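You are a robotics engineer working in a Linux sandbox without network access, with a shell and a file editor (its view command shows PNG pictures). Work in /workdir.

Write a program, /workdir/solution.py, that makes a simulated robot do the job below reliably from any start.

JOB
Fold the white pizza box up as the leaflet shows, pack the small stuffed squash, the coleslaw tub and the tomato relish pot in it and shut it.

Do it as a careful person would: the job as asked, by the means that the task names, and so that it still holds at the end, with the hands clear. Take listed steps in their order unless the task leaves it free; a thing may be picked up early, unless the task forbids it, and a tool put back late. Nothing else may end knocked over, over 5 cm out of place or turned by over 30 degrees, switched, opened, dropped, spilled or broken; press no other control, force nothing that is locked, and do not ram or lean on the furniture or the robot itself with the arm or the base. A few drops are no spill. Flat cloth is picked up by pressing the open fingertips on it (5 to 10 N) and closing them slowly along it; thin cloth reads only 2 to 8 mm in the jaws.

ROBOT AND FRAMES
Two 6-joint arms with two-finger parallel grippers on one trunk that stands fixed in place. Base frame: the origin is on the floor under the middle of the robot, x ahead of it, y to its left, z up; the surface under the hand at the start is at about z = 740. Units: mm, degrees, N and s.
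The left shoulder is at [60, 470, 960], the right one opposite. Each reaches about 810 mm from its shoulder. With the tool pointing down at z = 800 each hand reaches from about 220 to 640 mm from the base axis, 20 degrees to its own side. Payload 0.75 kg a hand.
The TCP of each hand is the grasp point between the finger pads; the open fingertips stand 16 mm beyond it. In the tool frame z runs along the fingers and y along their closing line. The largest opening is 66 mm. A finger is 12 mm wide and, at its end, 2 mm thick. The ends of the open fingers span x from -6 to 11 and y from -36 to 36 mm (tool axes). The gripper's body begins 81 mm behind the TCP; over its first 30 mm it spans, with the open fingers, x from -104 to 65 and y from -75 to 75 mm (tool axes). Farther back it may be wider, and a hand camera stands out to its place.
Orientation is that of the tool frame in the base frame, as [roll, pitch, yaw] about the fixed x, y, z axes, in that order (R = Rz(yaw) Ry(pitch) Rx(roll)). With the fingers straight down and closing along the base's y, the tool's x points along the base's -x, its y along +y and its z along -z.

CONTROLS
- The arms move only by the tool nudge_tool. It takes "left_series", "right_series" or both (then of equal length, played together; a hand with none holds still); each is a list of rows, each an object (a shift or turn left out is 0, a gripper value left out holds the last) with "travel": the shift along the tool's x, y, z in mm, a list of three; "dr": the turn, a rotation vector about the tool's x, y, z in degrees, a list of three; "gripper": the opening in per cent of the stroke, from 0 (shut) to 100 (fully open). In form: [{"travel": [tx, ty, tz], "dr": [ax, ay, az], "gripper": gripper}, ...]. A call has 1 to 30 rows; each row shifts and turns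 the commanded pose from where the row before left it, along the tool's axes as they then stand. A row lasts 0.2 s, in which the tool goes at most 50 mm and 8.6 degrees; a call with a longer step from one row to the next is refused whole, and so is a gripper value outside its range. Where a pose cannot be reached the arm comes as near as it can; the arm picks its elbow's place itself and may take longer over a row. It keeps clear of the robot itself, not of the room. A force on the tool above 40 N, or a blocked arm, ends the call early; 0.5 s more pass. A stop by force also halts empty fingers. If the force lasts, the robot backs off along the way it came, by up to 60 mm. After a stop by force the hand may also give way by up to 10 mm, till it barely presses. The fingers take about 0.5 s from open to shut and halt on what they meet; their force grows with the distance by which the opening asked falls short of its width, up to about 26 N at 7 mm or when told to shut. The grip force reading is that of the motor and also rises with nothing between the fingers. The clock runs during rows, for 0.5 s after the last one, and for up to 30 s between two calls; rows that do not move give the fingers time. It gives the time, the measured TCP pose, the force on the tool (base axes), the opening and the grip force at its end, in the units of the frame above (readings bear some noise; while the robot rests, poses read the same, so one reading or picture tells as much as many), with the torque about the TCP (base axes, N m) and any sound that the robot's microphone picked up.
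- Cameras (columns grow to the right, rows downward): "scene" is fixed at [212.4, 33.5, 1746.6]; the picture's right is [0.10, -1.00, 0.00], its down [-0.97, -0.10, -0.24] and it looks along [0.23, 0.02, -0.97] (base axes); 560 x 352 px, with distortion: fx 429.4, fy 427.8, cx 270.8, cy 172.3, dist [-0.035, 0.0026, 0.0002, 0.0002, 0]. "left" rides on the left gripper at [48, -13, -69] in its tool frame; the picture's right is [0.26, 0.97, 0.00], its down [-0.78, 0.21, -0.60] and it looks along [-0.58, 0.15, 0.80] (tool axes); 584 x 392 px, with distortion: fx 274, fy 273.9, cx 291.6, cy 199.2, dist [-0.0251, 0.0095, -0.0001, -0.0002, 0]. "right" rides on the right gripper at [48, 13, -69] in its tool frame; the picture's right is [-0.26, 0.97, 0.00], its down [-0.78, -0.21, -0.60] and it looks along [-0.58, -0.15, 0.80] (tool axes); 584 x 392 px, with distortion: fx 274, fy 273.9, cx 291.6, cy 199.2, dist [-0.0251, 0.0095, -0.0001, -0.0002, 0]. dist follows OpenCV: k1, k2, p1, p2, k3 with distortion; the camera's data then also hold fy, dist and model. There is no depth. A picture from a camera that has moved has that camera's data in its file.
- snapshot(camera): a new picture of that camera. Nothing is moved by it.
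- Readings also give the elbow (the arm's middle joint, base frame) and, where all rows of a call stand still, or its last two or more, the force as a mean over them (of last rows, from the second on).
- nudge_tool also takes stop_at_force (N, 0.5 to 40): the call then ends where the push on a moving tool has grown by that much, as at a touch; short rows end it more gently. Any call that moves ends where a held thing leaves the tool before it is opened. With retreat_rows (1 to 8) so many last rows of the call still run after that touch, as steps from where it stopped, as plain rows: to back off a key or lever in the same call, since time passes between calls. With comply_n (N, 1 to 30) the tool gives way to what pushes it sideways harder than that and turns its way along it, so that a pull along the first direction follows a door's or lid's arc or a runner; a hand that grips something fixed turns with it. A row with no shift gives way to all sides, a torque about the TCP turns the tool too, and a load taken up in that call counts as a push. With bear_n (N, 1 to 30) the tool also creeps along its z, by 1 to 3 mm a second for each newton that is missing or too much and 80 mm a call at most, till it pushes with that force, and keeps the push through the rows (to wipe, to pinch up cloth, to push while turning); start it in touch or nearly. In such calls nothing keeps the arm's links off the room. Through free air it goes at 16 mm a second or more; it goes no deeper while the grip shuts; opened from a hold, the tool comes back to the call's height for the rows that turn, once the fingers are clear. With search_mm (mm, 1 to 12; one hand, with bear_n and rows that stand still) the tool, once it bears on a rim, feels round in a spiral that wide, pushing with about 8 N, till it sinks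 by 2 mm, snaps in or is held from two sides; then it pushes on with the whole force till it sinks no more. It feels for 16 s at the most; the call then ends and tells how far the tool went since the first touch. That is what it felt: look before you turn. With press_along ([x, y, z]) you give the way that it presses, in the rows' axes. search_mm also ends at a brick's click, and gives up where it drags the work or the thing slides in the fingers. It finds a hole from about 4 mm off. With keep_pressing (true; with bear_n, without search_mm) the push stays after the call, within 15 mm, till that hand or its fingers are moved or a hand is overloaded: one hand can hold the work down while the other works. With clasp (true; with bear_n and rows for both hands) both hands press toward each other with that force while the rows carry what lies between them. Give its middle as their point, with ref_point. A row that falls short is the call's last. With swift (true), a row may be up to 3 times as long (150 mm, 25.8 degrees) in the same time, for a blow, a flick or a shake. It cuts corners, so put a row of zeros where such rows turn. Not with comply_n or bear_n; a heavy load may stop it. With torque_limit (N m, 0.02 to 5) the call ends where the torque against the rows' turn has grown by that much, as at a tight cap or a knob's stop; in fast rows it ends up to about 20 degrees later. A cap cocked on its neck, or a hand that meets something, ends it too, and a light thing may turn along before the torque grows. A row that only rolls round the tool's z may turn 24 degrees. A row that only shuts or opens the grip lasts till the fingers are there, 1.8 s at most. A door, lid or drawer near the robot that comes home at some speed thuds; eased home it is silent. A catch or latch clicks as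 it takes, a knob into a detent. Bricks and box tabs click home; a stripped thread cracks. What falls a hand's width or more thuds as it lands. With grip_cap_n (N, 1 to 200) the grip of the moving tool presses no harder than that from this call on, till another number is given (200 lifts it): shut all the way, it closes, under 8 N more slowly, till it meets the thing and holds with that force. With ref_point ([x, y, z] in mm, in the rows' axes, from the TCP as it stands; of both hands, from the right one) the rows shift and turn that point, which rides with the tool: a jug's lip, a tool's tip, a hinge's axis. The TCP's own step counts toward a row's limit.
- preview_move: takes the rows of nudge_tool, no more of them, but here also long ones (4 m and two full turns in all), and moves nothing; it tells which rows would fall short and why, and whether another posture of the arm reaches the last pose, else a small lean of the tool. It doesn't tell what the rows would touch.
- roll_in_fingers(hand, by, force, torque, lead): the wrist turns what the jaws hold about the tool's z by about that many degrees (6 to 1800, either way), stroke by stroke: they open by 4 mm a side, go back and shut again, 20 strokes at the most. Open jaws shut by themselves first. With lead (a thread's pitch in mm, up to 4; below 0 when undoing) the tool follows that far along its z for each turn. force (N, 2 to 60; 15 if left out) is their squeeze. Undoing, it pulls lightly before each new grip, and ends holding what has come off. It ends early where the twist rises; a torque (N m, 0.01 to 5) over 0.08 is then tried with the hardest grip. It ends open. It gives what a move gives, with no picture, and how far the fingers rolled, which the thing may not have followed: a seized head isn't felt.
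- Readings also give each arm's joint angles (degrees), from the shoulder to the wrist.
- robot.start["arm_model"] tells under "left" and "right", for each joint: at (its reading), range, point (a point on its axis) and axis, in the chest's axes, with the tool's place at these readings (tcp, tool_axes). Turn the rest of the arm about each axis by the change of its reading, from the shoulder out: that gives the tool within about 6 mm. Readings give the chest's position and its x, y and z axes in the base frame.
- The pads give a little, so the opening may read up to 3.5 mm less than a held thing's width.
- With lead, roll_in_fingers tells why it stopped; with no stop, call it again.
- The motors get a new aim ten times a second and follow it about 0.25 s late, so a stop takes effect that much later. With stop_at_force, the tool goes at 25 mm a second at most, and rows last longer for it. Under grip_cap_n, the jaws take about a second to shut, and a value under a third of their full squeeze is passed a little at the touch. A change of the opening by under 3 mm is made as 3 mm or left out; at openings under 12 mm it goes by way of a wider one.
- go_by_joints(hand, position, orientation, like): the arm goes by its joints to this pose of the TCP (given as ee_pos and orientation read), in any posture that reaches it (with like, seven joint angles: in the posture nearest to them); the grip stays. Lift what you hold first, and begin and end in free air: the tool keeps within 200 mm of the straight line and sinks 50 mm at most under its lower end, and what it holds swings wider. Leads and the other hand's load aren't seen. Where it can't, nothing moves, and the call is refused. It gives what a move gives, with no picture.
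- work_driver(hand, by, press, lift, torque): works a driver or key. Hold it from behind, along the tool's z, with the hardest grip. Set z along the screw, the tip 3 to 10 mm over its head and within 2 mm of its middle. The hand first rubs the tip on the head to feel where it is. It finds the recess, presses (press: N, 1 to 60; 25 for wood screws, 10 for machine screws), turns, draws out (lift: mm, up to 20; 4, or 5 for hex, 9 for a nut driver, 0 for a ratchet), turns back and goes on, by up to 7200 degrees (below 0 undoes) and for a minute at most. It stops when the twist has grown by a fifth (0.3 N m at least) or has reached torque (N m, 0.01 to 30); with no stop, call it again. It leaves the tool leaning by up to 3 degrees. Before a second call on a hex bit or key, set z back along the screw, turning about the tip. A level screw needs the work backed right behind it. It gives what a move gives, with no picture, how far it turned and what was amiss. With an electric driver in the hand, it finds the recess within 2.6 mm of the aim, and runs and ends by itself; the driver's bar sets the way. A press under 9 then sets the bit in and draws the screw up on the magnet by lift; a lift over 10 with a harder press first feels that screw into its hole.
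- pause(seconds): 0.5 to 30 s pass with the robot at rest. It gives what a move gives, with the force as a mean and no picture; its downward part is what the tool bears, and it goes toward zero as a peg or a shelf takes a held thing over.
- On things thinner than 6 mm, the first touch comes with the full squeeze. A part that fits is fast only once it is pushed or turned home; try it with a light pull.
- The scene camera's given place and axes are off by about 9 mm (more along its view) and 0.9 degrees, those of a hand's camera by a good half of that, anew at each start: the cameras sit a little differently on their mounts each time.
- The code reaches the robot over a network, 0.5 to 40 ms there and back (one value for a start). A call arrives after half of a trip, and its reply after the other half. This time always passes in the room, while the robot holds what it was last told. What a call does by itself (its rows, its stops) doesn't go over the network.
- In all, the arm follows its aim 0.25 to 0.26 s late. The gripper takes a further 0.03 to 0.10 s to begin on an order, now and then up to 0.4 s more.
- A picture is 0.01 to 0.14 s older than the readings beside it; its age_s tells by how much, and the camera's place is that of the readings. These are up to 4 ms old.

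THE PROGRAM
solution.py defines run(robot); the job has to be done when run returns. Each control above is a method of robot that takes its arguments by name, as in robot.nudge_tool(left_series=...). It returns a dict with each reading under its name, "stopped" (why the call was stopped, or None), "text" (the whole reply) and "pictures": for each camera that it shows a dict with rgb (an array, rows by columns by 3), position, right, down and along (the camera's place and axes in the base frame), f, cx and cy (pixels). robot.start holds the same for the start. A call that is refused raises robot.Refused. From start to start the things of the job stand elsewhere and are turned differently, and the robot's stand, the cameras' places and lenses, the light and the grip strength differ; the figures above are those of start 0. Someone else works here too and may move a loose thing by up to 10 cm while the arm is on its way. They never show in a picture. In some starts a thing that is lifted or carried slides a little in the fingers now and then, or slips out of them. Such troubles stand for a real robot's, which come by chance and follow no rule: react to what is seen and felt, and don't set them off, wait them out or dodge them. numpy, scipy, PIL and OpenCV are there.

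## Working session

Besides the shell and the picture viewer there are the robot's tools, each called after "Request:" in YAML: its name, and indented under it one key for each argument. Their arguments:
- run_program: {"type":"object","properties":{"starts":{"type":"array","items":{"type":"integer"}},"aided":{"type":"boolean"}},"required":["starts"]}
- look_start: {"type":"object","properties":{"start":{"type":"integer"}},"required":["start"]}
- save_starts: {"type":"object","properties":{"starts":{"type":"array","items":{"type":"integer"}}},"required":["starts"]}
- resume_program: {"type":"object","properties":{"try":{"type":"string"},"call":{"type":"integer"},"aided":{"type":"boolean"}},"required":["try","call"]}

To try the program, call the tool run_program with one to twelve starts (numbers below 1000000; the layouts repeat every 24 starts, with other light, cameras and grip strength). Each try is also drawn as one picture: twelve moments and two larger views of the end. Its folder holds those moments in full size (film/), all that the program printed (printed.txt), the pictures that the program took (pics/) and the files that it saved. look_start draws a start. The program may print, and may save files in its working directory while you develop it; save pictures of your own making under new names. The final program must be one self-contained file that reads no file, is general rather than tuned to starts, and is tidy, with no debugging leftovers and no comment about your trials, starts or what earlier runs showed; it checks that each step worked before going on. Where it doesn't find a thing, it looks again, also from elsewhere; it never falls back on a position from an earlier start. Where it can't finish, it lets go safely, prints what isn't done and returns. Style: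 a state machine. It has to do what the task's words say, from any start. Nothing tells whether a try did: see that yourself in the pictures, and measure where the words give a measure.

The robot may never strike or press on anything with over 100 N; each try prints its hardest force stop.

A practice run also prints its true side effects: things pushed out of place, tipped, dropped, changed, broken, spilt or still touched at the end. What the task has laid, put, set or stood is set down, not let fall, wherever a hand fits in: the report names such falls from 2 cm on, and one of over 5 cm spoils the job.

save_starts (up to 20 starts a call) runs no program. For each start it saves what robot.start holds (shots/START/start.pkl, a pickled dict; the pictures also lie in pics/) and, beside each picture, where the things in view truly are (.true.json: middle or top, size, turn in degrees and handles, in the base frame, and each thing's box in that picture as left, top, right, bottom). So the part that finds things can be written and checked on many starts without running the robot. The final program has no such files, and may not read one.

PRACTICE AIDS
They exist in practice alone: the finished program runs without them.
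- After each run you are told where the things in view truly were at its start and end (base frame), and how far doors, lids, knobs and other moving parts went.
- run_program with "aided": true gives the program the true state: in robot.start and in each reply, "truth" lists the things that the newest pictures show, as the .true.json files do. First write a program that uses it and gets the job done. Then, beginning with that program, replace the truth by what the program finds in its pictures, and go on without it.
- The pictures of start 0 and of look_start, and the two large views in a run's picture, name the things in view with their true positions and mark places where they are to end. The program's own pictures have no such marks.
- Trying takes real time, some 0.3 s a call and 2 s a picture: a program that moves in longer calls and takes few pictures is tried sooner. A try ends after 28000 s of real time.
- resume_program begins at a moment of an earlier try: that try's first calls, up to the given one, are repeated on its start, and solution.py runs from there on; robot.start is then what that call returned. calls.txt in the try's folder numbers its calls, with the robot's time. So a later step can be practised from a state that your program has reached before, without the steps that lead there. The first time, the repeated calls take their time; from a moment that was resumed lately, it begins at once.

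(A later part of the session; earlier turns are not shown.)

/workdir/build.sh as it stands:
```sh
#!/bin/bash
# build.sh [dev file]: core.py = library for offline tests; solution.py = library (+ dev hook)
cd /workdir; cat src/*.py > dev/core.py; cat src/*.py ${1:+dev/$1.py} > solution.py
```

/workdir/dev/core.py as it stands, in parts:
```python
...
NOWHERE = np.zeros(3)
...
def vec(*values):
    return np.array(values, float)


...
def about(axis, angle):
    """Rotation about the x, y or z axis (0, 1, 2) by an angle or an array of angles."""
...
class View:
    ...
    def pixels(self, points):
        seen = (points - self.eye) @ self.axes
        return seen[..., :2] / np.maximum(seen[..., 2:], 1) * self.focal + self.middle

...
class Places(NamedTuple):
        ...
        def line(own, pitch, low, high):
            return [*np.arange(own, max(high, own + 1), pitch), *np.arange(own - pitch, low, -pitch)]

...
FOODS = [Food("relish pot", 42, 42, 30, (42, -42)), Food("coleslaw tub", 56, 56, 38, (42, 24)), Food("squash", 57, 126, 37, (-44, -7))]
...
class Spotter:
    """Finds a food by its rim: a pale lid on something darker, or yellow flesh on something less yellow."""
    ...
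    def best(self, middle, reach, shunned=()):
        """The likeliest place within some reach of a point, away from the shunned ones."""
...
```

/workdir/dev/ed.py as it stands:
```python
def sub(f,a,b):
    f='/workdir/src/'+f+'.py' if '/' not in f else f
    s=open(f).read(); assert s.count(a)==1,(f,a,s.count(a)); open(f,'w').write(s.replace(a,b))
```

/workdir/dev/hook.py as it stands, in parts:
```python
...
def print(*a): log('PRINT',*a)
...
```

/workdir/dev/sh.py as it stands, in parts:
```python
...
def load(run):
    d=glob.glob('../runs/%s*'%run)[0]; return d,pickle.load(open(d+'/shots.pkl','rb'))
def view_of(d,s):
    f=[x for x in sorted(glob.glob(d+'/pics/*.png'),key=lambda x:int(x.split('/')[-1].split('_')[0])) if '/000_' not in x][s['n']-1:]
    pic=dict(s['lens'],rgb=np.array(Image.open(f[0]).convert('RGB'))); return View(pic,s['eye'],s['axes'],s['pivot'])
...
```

View /workdir/v/m.png

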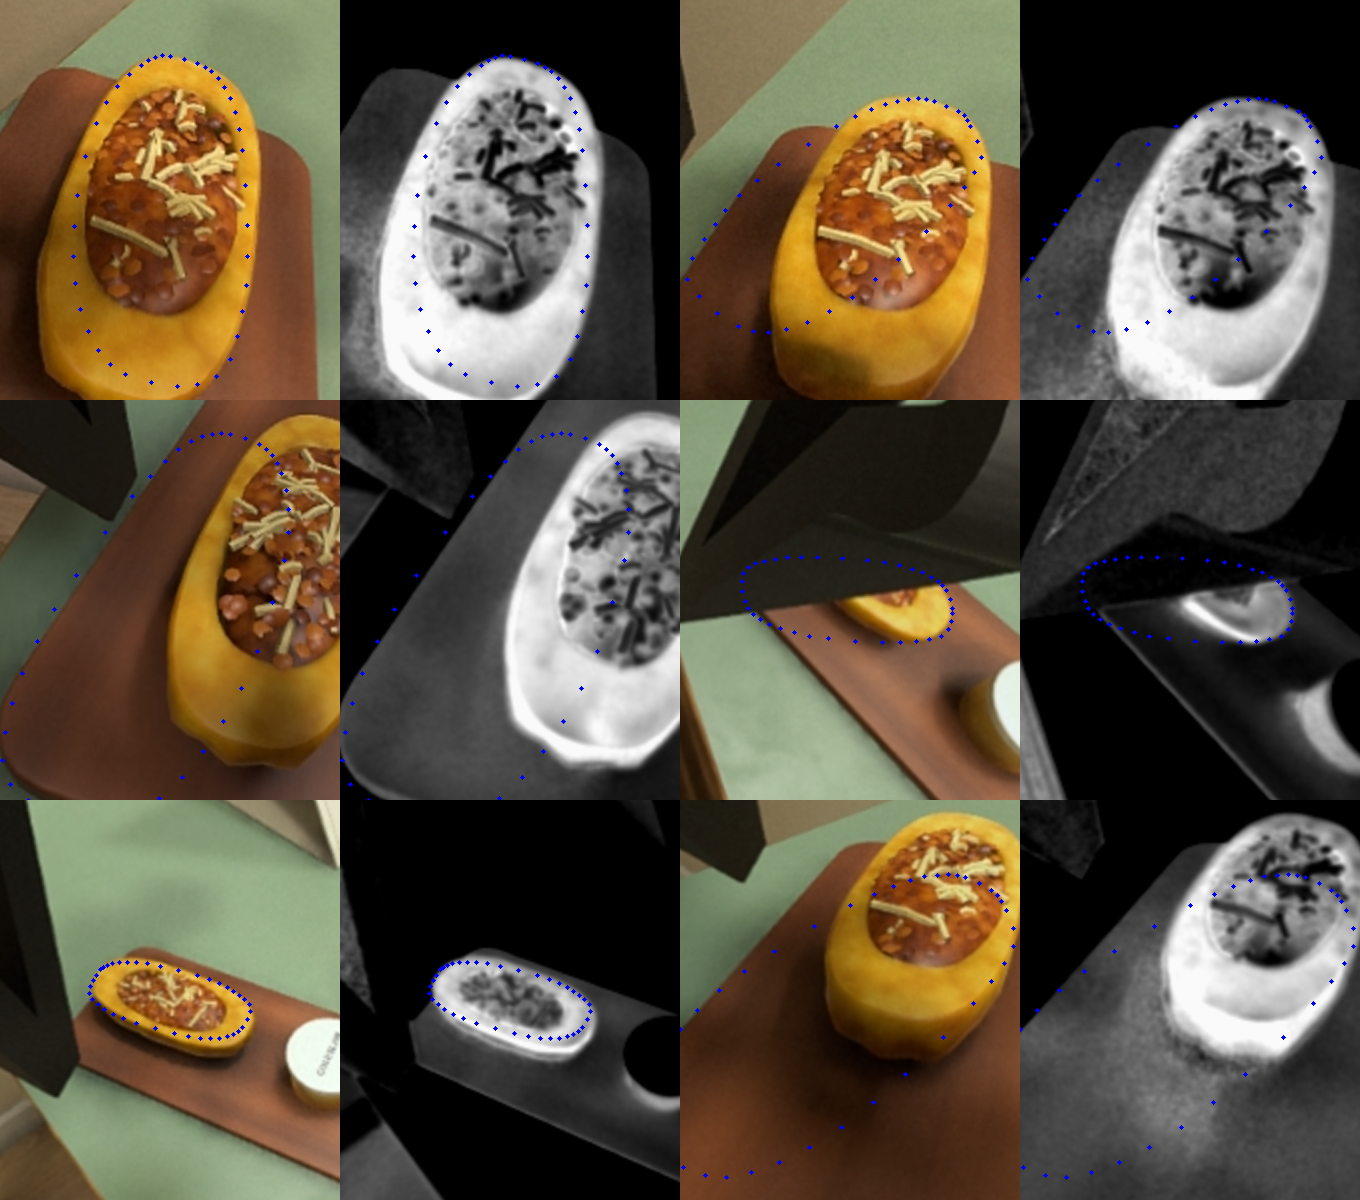

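```bash
cd /workdir; wc -l src/*; cat src/i_pack.py
```

```text
    93 src/a_geom.py
   352 src/b_arm.py
   180 src/c_card.py
   262 src/d_see.py
   120 src/e_room.py
   354 src/f_work.py
   349 src/g_fold.py
   183 src/h_lid.py
   269 src/i_pack.py
   122 src/j_main.py
  2284 total


# ---------------------------------------------------------------- packing

class Food(NamedTuple):
    name: str
    width: float
    length: float
    height: float
    spot: tuple  # its place in the box

    @property
    def oblong(self):
        return self.length > self.width

    def packed(self):
        """The food in its place, in the box's frame."""
        return Item(self, vec(*self.spot, CARD), 90)


FOODS = [Food("relish pot", 42, 42, 30, (42, -42)), Food("coleslaw tub", 56, 56, 38, (42, 24)), Food("squash", 57, 126, 37, (-44, -7))]
BOARD = 10


class Item(NamedTuple):
    """A food where it stands: the middle of its foot, and the heading of its length."""
    food: Food
    foot: np.ndarray
    heading: float = 0
    score: float = 0

    def body(self):
        """Points round its top."""
        rim = Spotter.ROUND * vec(self.food.length, self.food.width, 0) / 2
        return self.foot + Z * self.food.height + rim @ about(2, self.heading).T

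    def seated(self, level):
        return self._replace(foot=vec(*self.foot[:2], level))


class Spotter:
    """Finds a food by its rim: a pale lid on something darker, or yellow flesh on something less yellow."""

    ROUND = np.column_stack([cosd(np.arange(0, 360, 9)), sind(np.arange(0, 360, 9)), np.zeros(40)])
    # By how far a side faces the camera, how far below the top and inside the widest girth its silhouette runs.
    RIM = (-.1, .2), (0, 5), (0, 0)
    BELLY = (-.5, 0, 1), (8, 13, 22), (6.5, 1, 5.5)
    POWER = .23

    def __init__(self, view, food):
        self.view, self.food = view, food
        red, green, blue = cv2.split(view.colour)
        pale = (blue > .55 * red) & (view.green < .7) & (blue > 40)
        yellow = (np.minimum(green, .8 * red) - blue) / (red + green + blue + 15)
        self.filling = ((blue < .55 * red) & (view.green < 0) if food.oblong else pale).astype("f4")
        self.tone = np.clip(yellow / .06, 0, 5) if food.oblong else (
            np.log((blue + 15) / np.sqrt(red + 15)) / .15 - .6 * np.clip(view.green, 0, 2))

    def outline(self, feet, headings, every=1):
        """Points of the silhouette and their outward normals; on the camera's side it runs below the rim."""
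        half, spins, power = vec(self.food.length, self.food.width, 2) / 2, about(2, -headings), self.POWER * self.food.oblong
        signs, sizes = np.sign(self.ROUND[::every]), np.abs(self.ROUND[::every])
        points, normals = (signs * sizes ** (1 - power) * half) @ spins, unit(signs * sizes ** (1 + power) / half) @ spins
        points = feet[:, None] + points + Z * self.food.height
        sight = self.view.eye - points
        facing = (normals * sight).sum(-1, keepdims=True) / np.maximum(sight[..., 2:], 1)
        knots, drops, shrinks = self.BELLY if self.food.oblong else self.RIM
        return points - Z * np.interp(facing, knots, drops) - normals * np.interp(facing, knots, shrinks), normals

    def scores(self, feet, headings, slack, every=1):
        view = self.view
        points, normals = self.outline(feet, headings, every)
        slack = max(slack, 1.4 * norm(feet[0] - view.eye) / view.focal[0])
        inner, outer = (view.pixels(points + normals * step) for step in (-slack, slack))
        step = np.tanh(view.sample(self.tone, inner) - view.sample(self.tone, outer))
        seen = 1 - np.maximum(view.sample(view.hidden, inner), view.sample(view.hidden, outer))
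        middle = points.mean(1, keepdims=True)
        filled = view.sample(self.filling, view.pixels(middle + .72 * (points - middle)))
        if not self.food.oblong:
            below = points[..., 2] < feet[:, 2:] + self.food.height - 4
            step = step - below * view.sample(self.filling, outer)
        return ((step - .6 * (1 - filled)) * seen + .3 * (1 - seen)).mean(1)

    def best(self, middle, reach, shunned=()):
        """The likeliest place within some reach of a point, away from the shunned ones."""
        view, food = self.view, self.food
        feet = middle + 4 * np.array([(x, y, 0) for x in range(-reach // 4, reach // 4 + 1) for y in range(-reach // 4, reach // 4 + 1)])
        for point in shunned:
            feet = feet[norm((feet - point)[:, :2]) > 25]
        tops = view.pixels(feet[:, None] + Z * food.height + self.ROUND[::7] * food.width / 4)
        feet = feet[np.concatenate([view.sample(self.filling, part).mean(1) for part in np.array_split(tops, 4)]) > .7]
        if not len(feet):
            return Item(food, NOWHERE)
        headings = np.arange(0, 180, 10 if food.oblong else 180)
        scores = np.array([self.scores(feet, np.full(len(feet), heading), 4, 2) for heading in headings])
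        items = []
        for _ in range(3):
            heading, foot = np.unravel_index(scores.argmax(), scores.shape)
            items.append(self.refine(feet[foot], headings[heading]))
            scores[:, norm(feet - feet[foot]) < 20] = -1
        return max(items, key=lambda item: item.score)

    def refine(self, foot, heading):
        """Climb to the best fit; from near by, a lid's size also tells how far off it is."""
        sight = unit(foot + Z * self.food.height - self.view.eye)
        free = [X, Y, 2 * sight * (norm(foot - self.view.eye) < 350 and not self.food.oblong)]
        moves = np.array(list(itertools.product(*[(0, -1, 1)] * 3, (0, -1, 1) if self.food.oblong else (0,))))
        for pitch in (3, 3, 2, 2, 1.5, 1.5, 1, 1, 1, .5, .5):
            feet, headings = foot + pitch * moves[:, :3] @ free, heading + pitch * moves[:, 3]
            scores = self.scores(feet, headings, max(pitch, 1.2))
            best = np.argmax(scores - .01 * np.maximum(np.abs(feet[:, 2] - TABLE - BOARD / 2) - BOARD, 0))
            foot, heading = feet[best], headings[best]
        return Item(self.food, foot, heading, self.scores(feet, headings, 2.5)[best])


class Grip(NamedTuple):
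    """How a hand stands to hold a food: the camera's heading, the lean toward it, and the lean to the side."""
    side: int
    heading: float
    tilt: float
    roll: float = 0

    def way(self, item, back=0, up=0):
        axes = turn(vec(cosd(self.heading), sind(self.heading), 0) * self.roll) @ lean(self.heading, self.tilt)
        tcp = item.foot + Z * (item.food.height - 7 + up) - back * axes[:, 2]
        return Way(tcp + axes @ fingertip(0, 0), axes)

    def lookout(self, item):
        way = self.way(item, 42 + .27 * item.food.length)
        return way.shifted(way.axes[:, 0] * .24 * item.food.length)

    def awkwardness(self):
        return .35 * self.tilt + .6 * abs(self.roll)


class Pick(Step):
    """Take a food from above."""
    CARRY, SQUEEZE = 62, 5.5

    def __init__(self, item, pick):
        self.item, self.pick = item, pick

    @classmethod
    def grips(cls, work, item):
        """For each hand and lean, the best way to take a food where it stands, and the room it leaves."""
        others = np.vstack([work.box.centre + outline_of(work.box, 2) @ work.box.axes.T,
                            *(other.body() for other in work.items.values() if other.food != item.food)])
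        rolls = (0, 9, -9, 18, -18) if item.food.oblong else (0,)
        for (side, hand), tilt, roll in itertools.product(work.hands.items(), (0, 14, 21, 27, 38), rolls):
            bearing = atand(*(item.foot - SHOULDER[side])[1::-1])
            headings = item.heading + vec(0, 180) if item.food.oblong else bearing + vec(0, 20, -20, 45, -45, 75, -75)
            rooms = []
            for grip in (Grip(side, heading, tilt, roll) for heading in headings):
                ways = [grip.lookout(item), grip.way(item), grip.way(item, up=cls.CARRY)]
                room = min(work.room.leeway(hand, ways, Places(NOWHERE[None], vec(0)), low=False)[0], AMPLE - grip.awkwardness())
                if room > 5 and gap(ways[1], others) > 5:
                    rooms.append((grip, room))
            if rooms:
                yield max(rooms, key=lambda pair: pair[1])

    def aim(self, work, hand):
        """Look at the food from just above, and correct the grip."""
        food = self.item.food
        work.park([work.hands[-hand.side]], work.ceiling())
        work.travel(hand, self.pick.lookout(self.item), self.CARRY + 30 if hand is work.left else work.ceiling())
        seen = work.spot(hand, food, self.item.foot, 120)
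        if not seen:
            work.lose(food)
            work.misses.append(self.item.foot)
            raise Setback(f"the {food.name} is not where it was")
        spin = (seen.heading - self.item.heading + 90) % 180 - 90 if food.oblong else 0
        if norm((seen.foot - self.item.foot)[:2]) > 20 or abs(spin) > 10:
            raise Setback(f"the {food.name} is not quite where it was")
        self.item, self.pick = seen, self.pick._replace(heading=self.pick.heading + spin)

    def take(self, work, hand):
        """Close on the food gently."""
        food, grasp = self.item.food, self.pick.way(self.item)
        work.home_in(hand, [self.pick.way(self.item, 36)])
        work.glide(hand, [grasp], step=12)
        work.move(hand, [grasp._replace(grip=0)] * 9, grip_cap_n=self.SQUEEZE + 1.5 * (not food.oblong))
        if abs(hand.opening - food.width + 2) > 6:
            raise Setback(f"the {food.name} is not between the fingers")

    def carry(self, work, hand, ways, **options):
        width = hand.opening
        if not work.move(hand, [way._replace(width=width, grip=0) for way in ways], free=True, **options) or hand.opening < width - 6:
            work.lose(self.item.food)
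            raise Setback(f"the {self.item.food.name} did not stay in the fingers")

    def set_down(self, work, hand, way):
        """Lower the food to where the hand stands at this waypoint, and let go of it."""
        self.carry(work, hand, [way.shifted(Z * up) for up in (7, 1)], step=5)
        work.move(hand, [way.shifted(Z)] * 3)


class Fetch(Pick):
    """Move a food that no hand can pack from where it stands to where the packed ones stood."""

    @classmethod
    def option(cls, work, item):
        astray = work.packed and norm((np.mean(list(work.packed.values()), 0) - item.foot)[:2]) > 40
        grips = list(cls.grips(work, item)) if astray else []
        return grips and cls(item, max(grips, key=lambda pair: pair[1] - .5 * abs(pair[0].roll))[0])

    def carry_out(self, work):
        hand = work.hands[self.pick.side]
        self.aim(work, hand)
        self.take(work, hand)
        shift = (np.mean(list(work.packed.values()), 0) - self.item.foot) * [1, 1, 0]
        if self.item.food.oblong:
            along = about(2, self.item.heading) @ X
            shift = along * np.clip(shift @ along, -135, 135)
        moved = self.item._replace(foot=self.item.foot + shift)
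        self.carry(work, hand, [self.pick.way(item, up=16) for item in (self.item, moved)], step=15)
        self.set_down(work, hand, self.pick.way(moved))
        work.items[moved.food] = moved
        work.glide(hand, [self.pick.way(moved, *off) for off in ((0, 30), (30, self.CARRY))], step=20)


class Pack(Pick):
    """Carry a food level just over the walls and set it down in its place."""

    def __init__(self, item, pick, heading, room):
        super().__init__(item, pick)
        self.place, self.room = pick._replace(heading=heading), room
        self.keys = {pick.side: [self.place.way(item.food.packed(), up=up) for up in (self.CARRY, 0)]}

    @classmethod
    def options(cls, work, item):
        obstacles = np.vstack([outline_of(work.box, 1), *(food.packed().body() for food in work.packed)])
        options = []
        for pick, room in cls.grips(work, item):
            for heading in (90, -90) if item.food.oblong else range(-170, 181, 20):
                place = pick._replace(heading=heading)
                if min(gap(place.way(item.food.packed(), *off), obstacles) for off in ((0, 0), (0, 30), (30, cls.CARRY))) > 6:
                    options.append(cls(item, pick, heading, room))
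        return options

    def spin(self, yaw):
        return wrap(self.place.heading + yaw - self.pick.heading)

    def margin(self, work, places):
        start, end = self.pick.way(self.item, up=self.CARRY), self.keys[self.pick.side][0]
        shares = vec(0, .33, .67, 1)
        tcps = start.tcp() + shares[:, None] * (places.at([end.tcp()]) - start.tcp())
        axes = about(2, shares * self.spin(places.yaws)[:, None]) @ start.axes
        return np.minimum(np.minimum(super().margin(work, places), work.hands[self.pick.side].spare(tcps, axes)), self.room)

    def over(self, box, share):
        """A waypoint on the way from where the food stood to its place."""
        start, end = self.item.seated(TABLE + CARD), box.at(*self.item.food.packed().foot)
        return self.pick._replace(heading=self.pick.heading + share * self.spin(box.yaw)).way(
            start._replace(foot=start.foot + share * (end - start.foot)), up=self.CARRY)

    def carry_out(self, work):
        hand, food, aimed = work.hands[self.pick.side], self.item.food, work.box
        self.aim(work, hand)
        self.take(work, hand)
        self.carry(work, hand, [self.over(aimed, share) for share in np.linspace(0, .6, 4)], step=20)
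        if work.see(hand) and norm(work.box.centre - aimed.centre) > 22 and self.margin(work, Places.of(work.box))[0] < 0:
            self.carry(work, hand, [self.over(aimed, .3), self.over(aimed, 0), self.pick.way(self.item, up=14)], step=15)
            self.set_down(work, hand, self.pick.way(self.item))
            raise Setback("the box was not where it had been")
        there = self.place.way(food.packed()).placed(work.box)
        self.carry(work, hand, [self.over(work.box, .8), self.over(work.box, 1), there.shifted(Z * 14)], step=15)
        self.set_down(work, hand, there)
        work.packed[food] = work.items.pop(food).foot
        work.glide(hand, work.placed([self.place.way(food.packed(), *off) for off in ((0, 30), (30, self.CARRY))]), step=20)
```

```bash
cd /workdir; cat dev/sp.py; echo ------; cat dev/sq.py; ls runs | tail -30
```

```text
from sh import *
ims=[]; import os; ONLY=os.environ.get('F','')
for run in sys.argv[1:]:
    d=glob.glob('../runs/%s'%run)[0]
    for s in pickle.load(open(d+'/spots.pkl','rb')):
        if s['cam']=='scene' or not s['truth'] or ONLY not in s['food']: continue
        v=view_of(d,s); food=[f for f in FOODS if f.name==s['food']][0]; t=s['truth'][0]; sp=Spotter(v,food)
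        it=sp.best(vec(*t['centre'][:2],750),60); true=vec(*t['centre'][:2],750); sight=unit(it.foot+Z*food.height-v.eye)
        print(run,s['n'],food.name,t['size'],'%.2f'%it.score,'err',it.foot-true,'along %.1f'%((it.foot-true)@sight),'range %.0f'%norm(it.foot+Z*food.height-v.eye),'elev %.0f'%np.degrees(np.arcsin(-sight[2])))
        im=cv2.resize(v.rgb,None,fx=2,fy=2,interpolation=cv2.INTER_CUBIC); P=v.pixels(sp.outline(it.foot[None],vec(it.heading))[0][0])
        for p in P: cv2.circle(im,tuple(np.int32(p*2+1)),2,(0,0,255),-1)
        c=np.int32(P.mean(0)*2); im=cv2.copyMakeBorder(im,200,200,200,200,0)[c[1]:c[1]+400,c[0]+30:c[0]+370]; ims.append(im[::-1,::-1])
        if os.environ.get('T'):
            im=cv2.resize(np.uint8(np.dstack([np.clip(sp.tone*50,0,255)]*3)),None,fx=2,fy=2)
            for p in P: cv2.circle(im,tuple(np.int32(p*2+1)),2,(0,0,255),-1)
            ims.append(cv2.copyMakeBorder(im,200,200,200,200,0)[c[1]:c[1]+400,c[0]+30:c[0]+370][::-1,::-1])
while len(ims)%4: ims.append(ims[-1]*0)
Image.fromarray(np.vstack([np.hstack(ims[i:i+4]) for i in range(0,len(ims),4)])).save('../v/m.png')
------
from sh import *
from scipy.optimize import minimize
V=[]
for run in sys.argv[1:]:
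    d=glob.glob('../runs/%s'%run)[0]; cal=NOWHERE
    for s in pickle.load(open(d+'/spots.pkl','rb')):
        if s['cam']=='scene' or not s['truth']: continue
        v=view_of(d,s); food=[f for f in FOODS if f.name==s['food']][0]; t=s['truth'][0]; true=vec(*t['centre'][:2],750)
        if food.name=='coleslaw tub': cal=Spotter(v,food).best(true,40).foot-true
        elif food.oblong and norm(v.eye-true)<250: V.append((Spotter(v,food),true+cal,t['yaw'])); print(run,cal)
M=np.array(list(itertools.product(*[(0,-1,1)]*4)))
def local(sp,foot0,h):
    foot=foot0.copy()
    for p,sl in ((3,3),(2,2.5),(1.5,2),(1,1.5),(1,1.5),(.5,1.5),(.5,1.5)):
        F,H=foot+p*M[:,:3]*[1,1,.5],h+p*M[:,3]; sc=sp.scores(F,H,sl)-.001*(((F-foot0)*[1,1,2])**2).sum(1); b=sc.argmax(); foot,h=F[b],H[b]
    return sc[b],foot-foot0
def setp(x): Spotter.BELLY=((-.5,0,1),x[:3],x[3:6]); Spotter.POWER=x[6]/20
def cost(x):
    setp(x); return -np.mean([local(*v)[0] for v in V])
best=min((minimize(cost,x0,method='Nelder-Mead',options=dict(maxfev=500,initial_simplex=np.vstack([x0,x0+3*np.eye(7)]))) for x0 in (vec(5,10,18,2,0,4,6),vec(7,14,24,6,0,6,3),vec(4,12,20,8,1,2,5))),key=lambda r:r.fun)
print(best.x,best.fun); setp(best.x); print([local(*v) for v in V])
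085_start12
086_start0
086_start12
086_start14
086_start18
086_start22
086_start6
086_start7
086_start9
087_start0
087_start12
087_start14
087_start18
087_start22
087_start9
088_start22
089_start0
089_start12
089_start18
089_start22
089_start9
090_start0
090_start1
090_start12
090_start14
090_start18
090_start22
090_start7
090_start9
091_start9
```

```bash
cd /workdir/dev; cat > _f.py <<'E'
from ed import sub
sub('i_pack','BELLY = (-.5, 0, 1), (8, 13, 22), (6.5, 1, 5.5)\n    POWER = .23','BELLY = (-.5, 0, 1), (5, 8, 14), (0, 0, 0)\n    POWER = .3')
E
python3 _f.py; cd ..; ./build.sh hook; cd dev;  F=squash T=1 python3 sp.py 090_start0 090_start12 090_start14 090_start22
```

```text
090_start0 115 squash [56.0, 125.0, 37.0] 0.79 err [-4.  -1.5  0. ] along -2.9 range 154 elev 47
090_start12 113 squash [56.0, 125.0, 37.0] 0.73 err [-10.5  -0.5   0. ] along -8.1 range 155 elev 40
090_start14 140 squash [56.0, 125.0, 37.0] 0.92 err [-1.5  0.   0. ] along -1.0 range 159 elev 47
090_start22 139 squash [56.0, 125.0, 37.0] 0.35 err [-37.  30.   0.] along -23.6 range 368 elev 56
090_start22 140 squash [56.0, 125.0, 37.0] 0.96 err [-9.5  5.   0. ] along -6.6 range 388 elev 52
090_start22 148 squash [56.0, 125.0, 37.0] 0.72 err [-19.5  -2.    0. ] along -14.6 range 174 elev 33
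```

View /workdir/v/m.png

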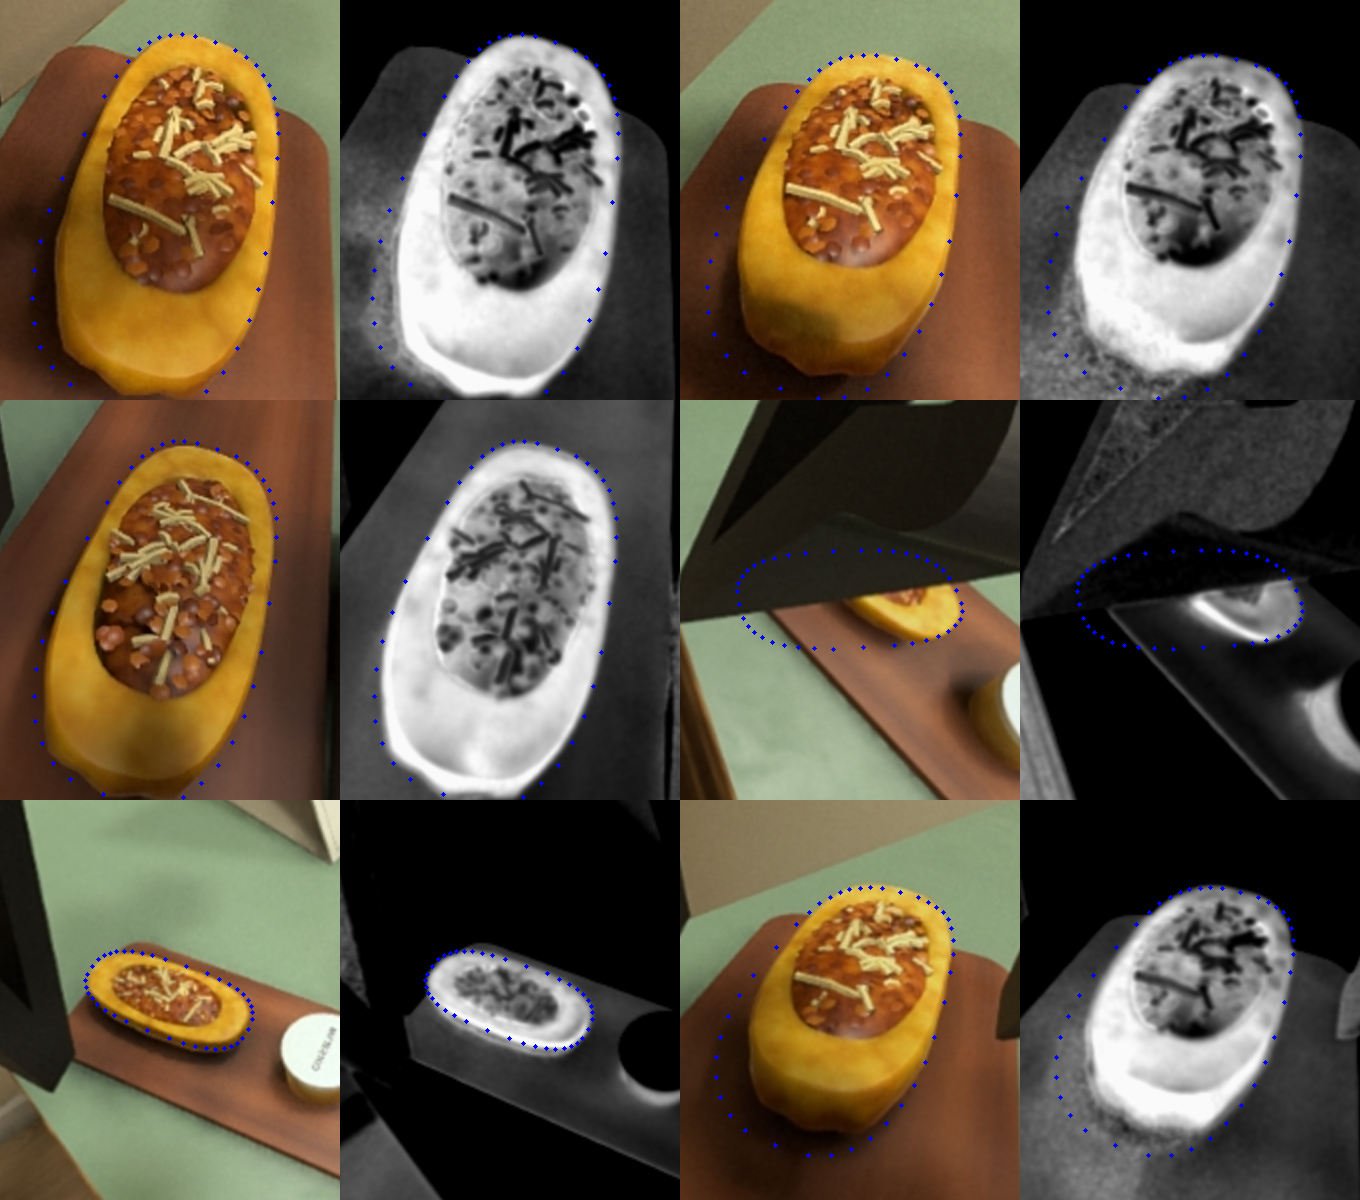

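```bash
cd /workdir/dev; cat > sq2.py <<'E'
from sh import *
import scipy.ndimage as ndi
ims=[]
for run in sys.argv[1:]:
    d=glob.glob('../runs/%s'%run)[0]; cal=NOWHERE
    for s in pickle.load(open(d+'/spots.pkl','rb')):
        if s['cam']=='scene' or not s['truth']: continue
        v=view_of(d,s); food=[f for f in FOODS if f.name==s['food']][0]; t=s['truth'][0]; true=vec(*t['centre'][:2],750)
        if food.name=='coleslaw tub': cal=Spotter(v,food).best(true,40).foot-true
        elif food.oblong and s['n']!=139:
            print(run,t,cal)
            R=about(2,t['yaw'])
            g=np.stack(np.meshgrid(np.arange(-50,50,1/3.),np.arange(-90,90,1/3.)),-1)
            for h in (30,):
                P=true+np.concatenate([g,np.full(g.shape[:2]+(1,),h)],-1)@R.T
                px=v.pixels(P).astype('f4'); im=cv2.remap(v.rgb,px[...,0],px[...,1],cv2.INTER_CUBIC)
                for k in range(0,540,30): cv2.line(im,(0,k),(300,k),(255,255,255) if k==270 else (60,60,60),1)
                for k in range(0,300,30): cv2.line(im,(k,0),(k,540),(255,255,255) if k==150 else (60,60,60),1)
                print((v.eye-true)@R)
                ims.append(im)
Image.fromarray(np.hstack(ims)).save('../v/m.png')
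E
python3 sq2.py 090_start0 090_start12 090_start14 090_start22
```

```text
090_start0 {'name': 'small stuffed squash', 'centre': [590.0, 323.0, 768.0], 'size': [56.0, 125.0, 37.0], 'yaw': -76.0, 'tilt': 0, 'foot_top_z': [750.0, 787.0]} [-0.4 -2.6  1.3]
[ -12.3 -109.5  148.9]
090_start12 {'name': 'small stuffed squash', 'centre': [593.0, 152.0, 768.0], 'size': [56.0, 125.0, 37.0], 'yaw': -86.0, 'tilt': 0, 'foot_top_z': [750.0, 787.0]} [-1.6 -2.6 -2.7]
[   9.2 -129.4  135.5]
090_start14 {'name': 'small stuffed squash', 'centre': [360.0, 106.0, 768.0], 'size': [56.0, 125.0, 37.0], 'yaw': 83.0, 'tilt': 0, 'foot_top_z': [750.0, 787.0]} [ 1.  -2.8 -0.8]
[  5.3 109.8 152.6]
090_start22 {'name': 'small stuffed squash', 'centre': [462.0, 84.0, 768.0], 'size': [56.0, 125.0, 37.0], 'yaw': -67.0, 'tilt': 0, 'foot_top_z': [750.0, 787.0]} [0. 0. 0.]
[-182.9 -171.7  341.2]
090_start22 {'name': 'small stuffed squash', 'centre': [462.0, 84.0, 768.0], 'size': [56.0, 125.0, 37.0], 'yaw': -67.0, 'tilt': 0, 'foot_top_z': [750.0, 787.0]} [-6.1  3.7  1.7]
[  20.1 -162.7  131.1]
```

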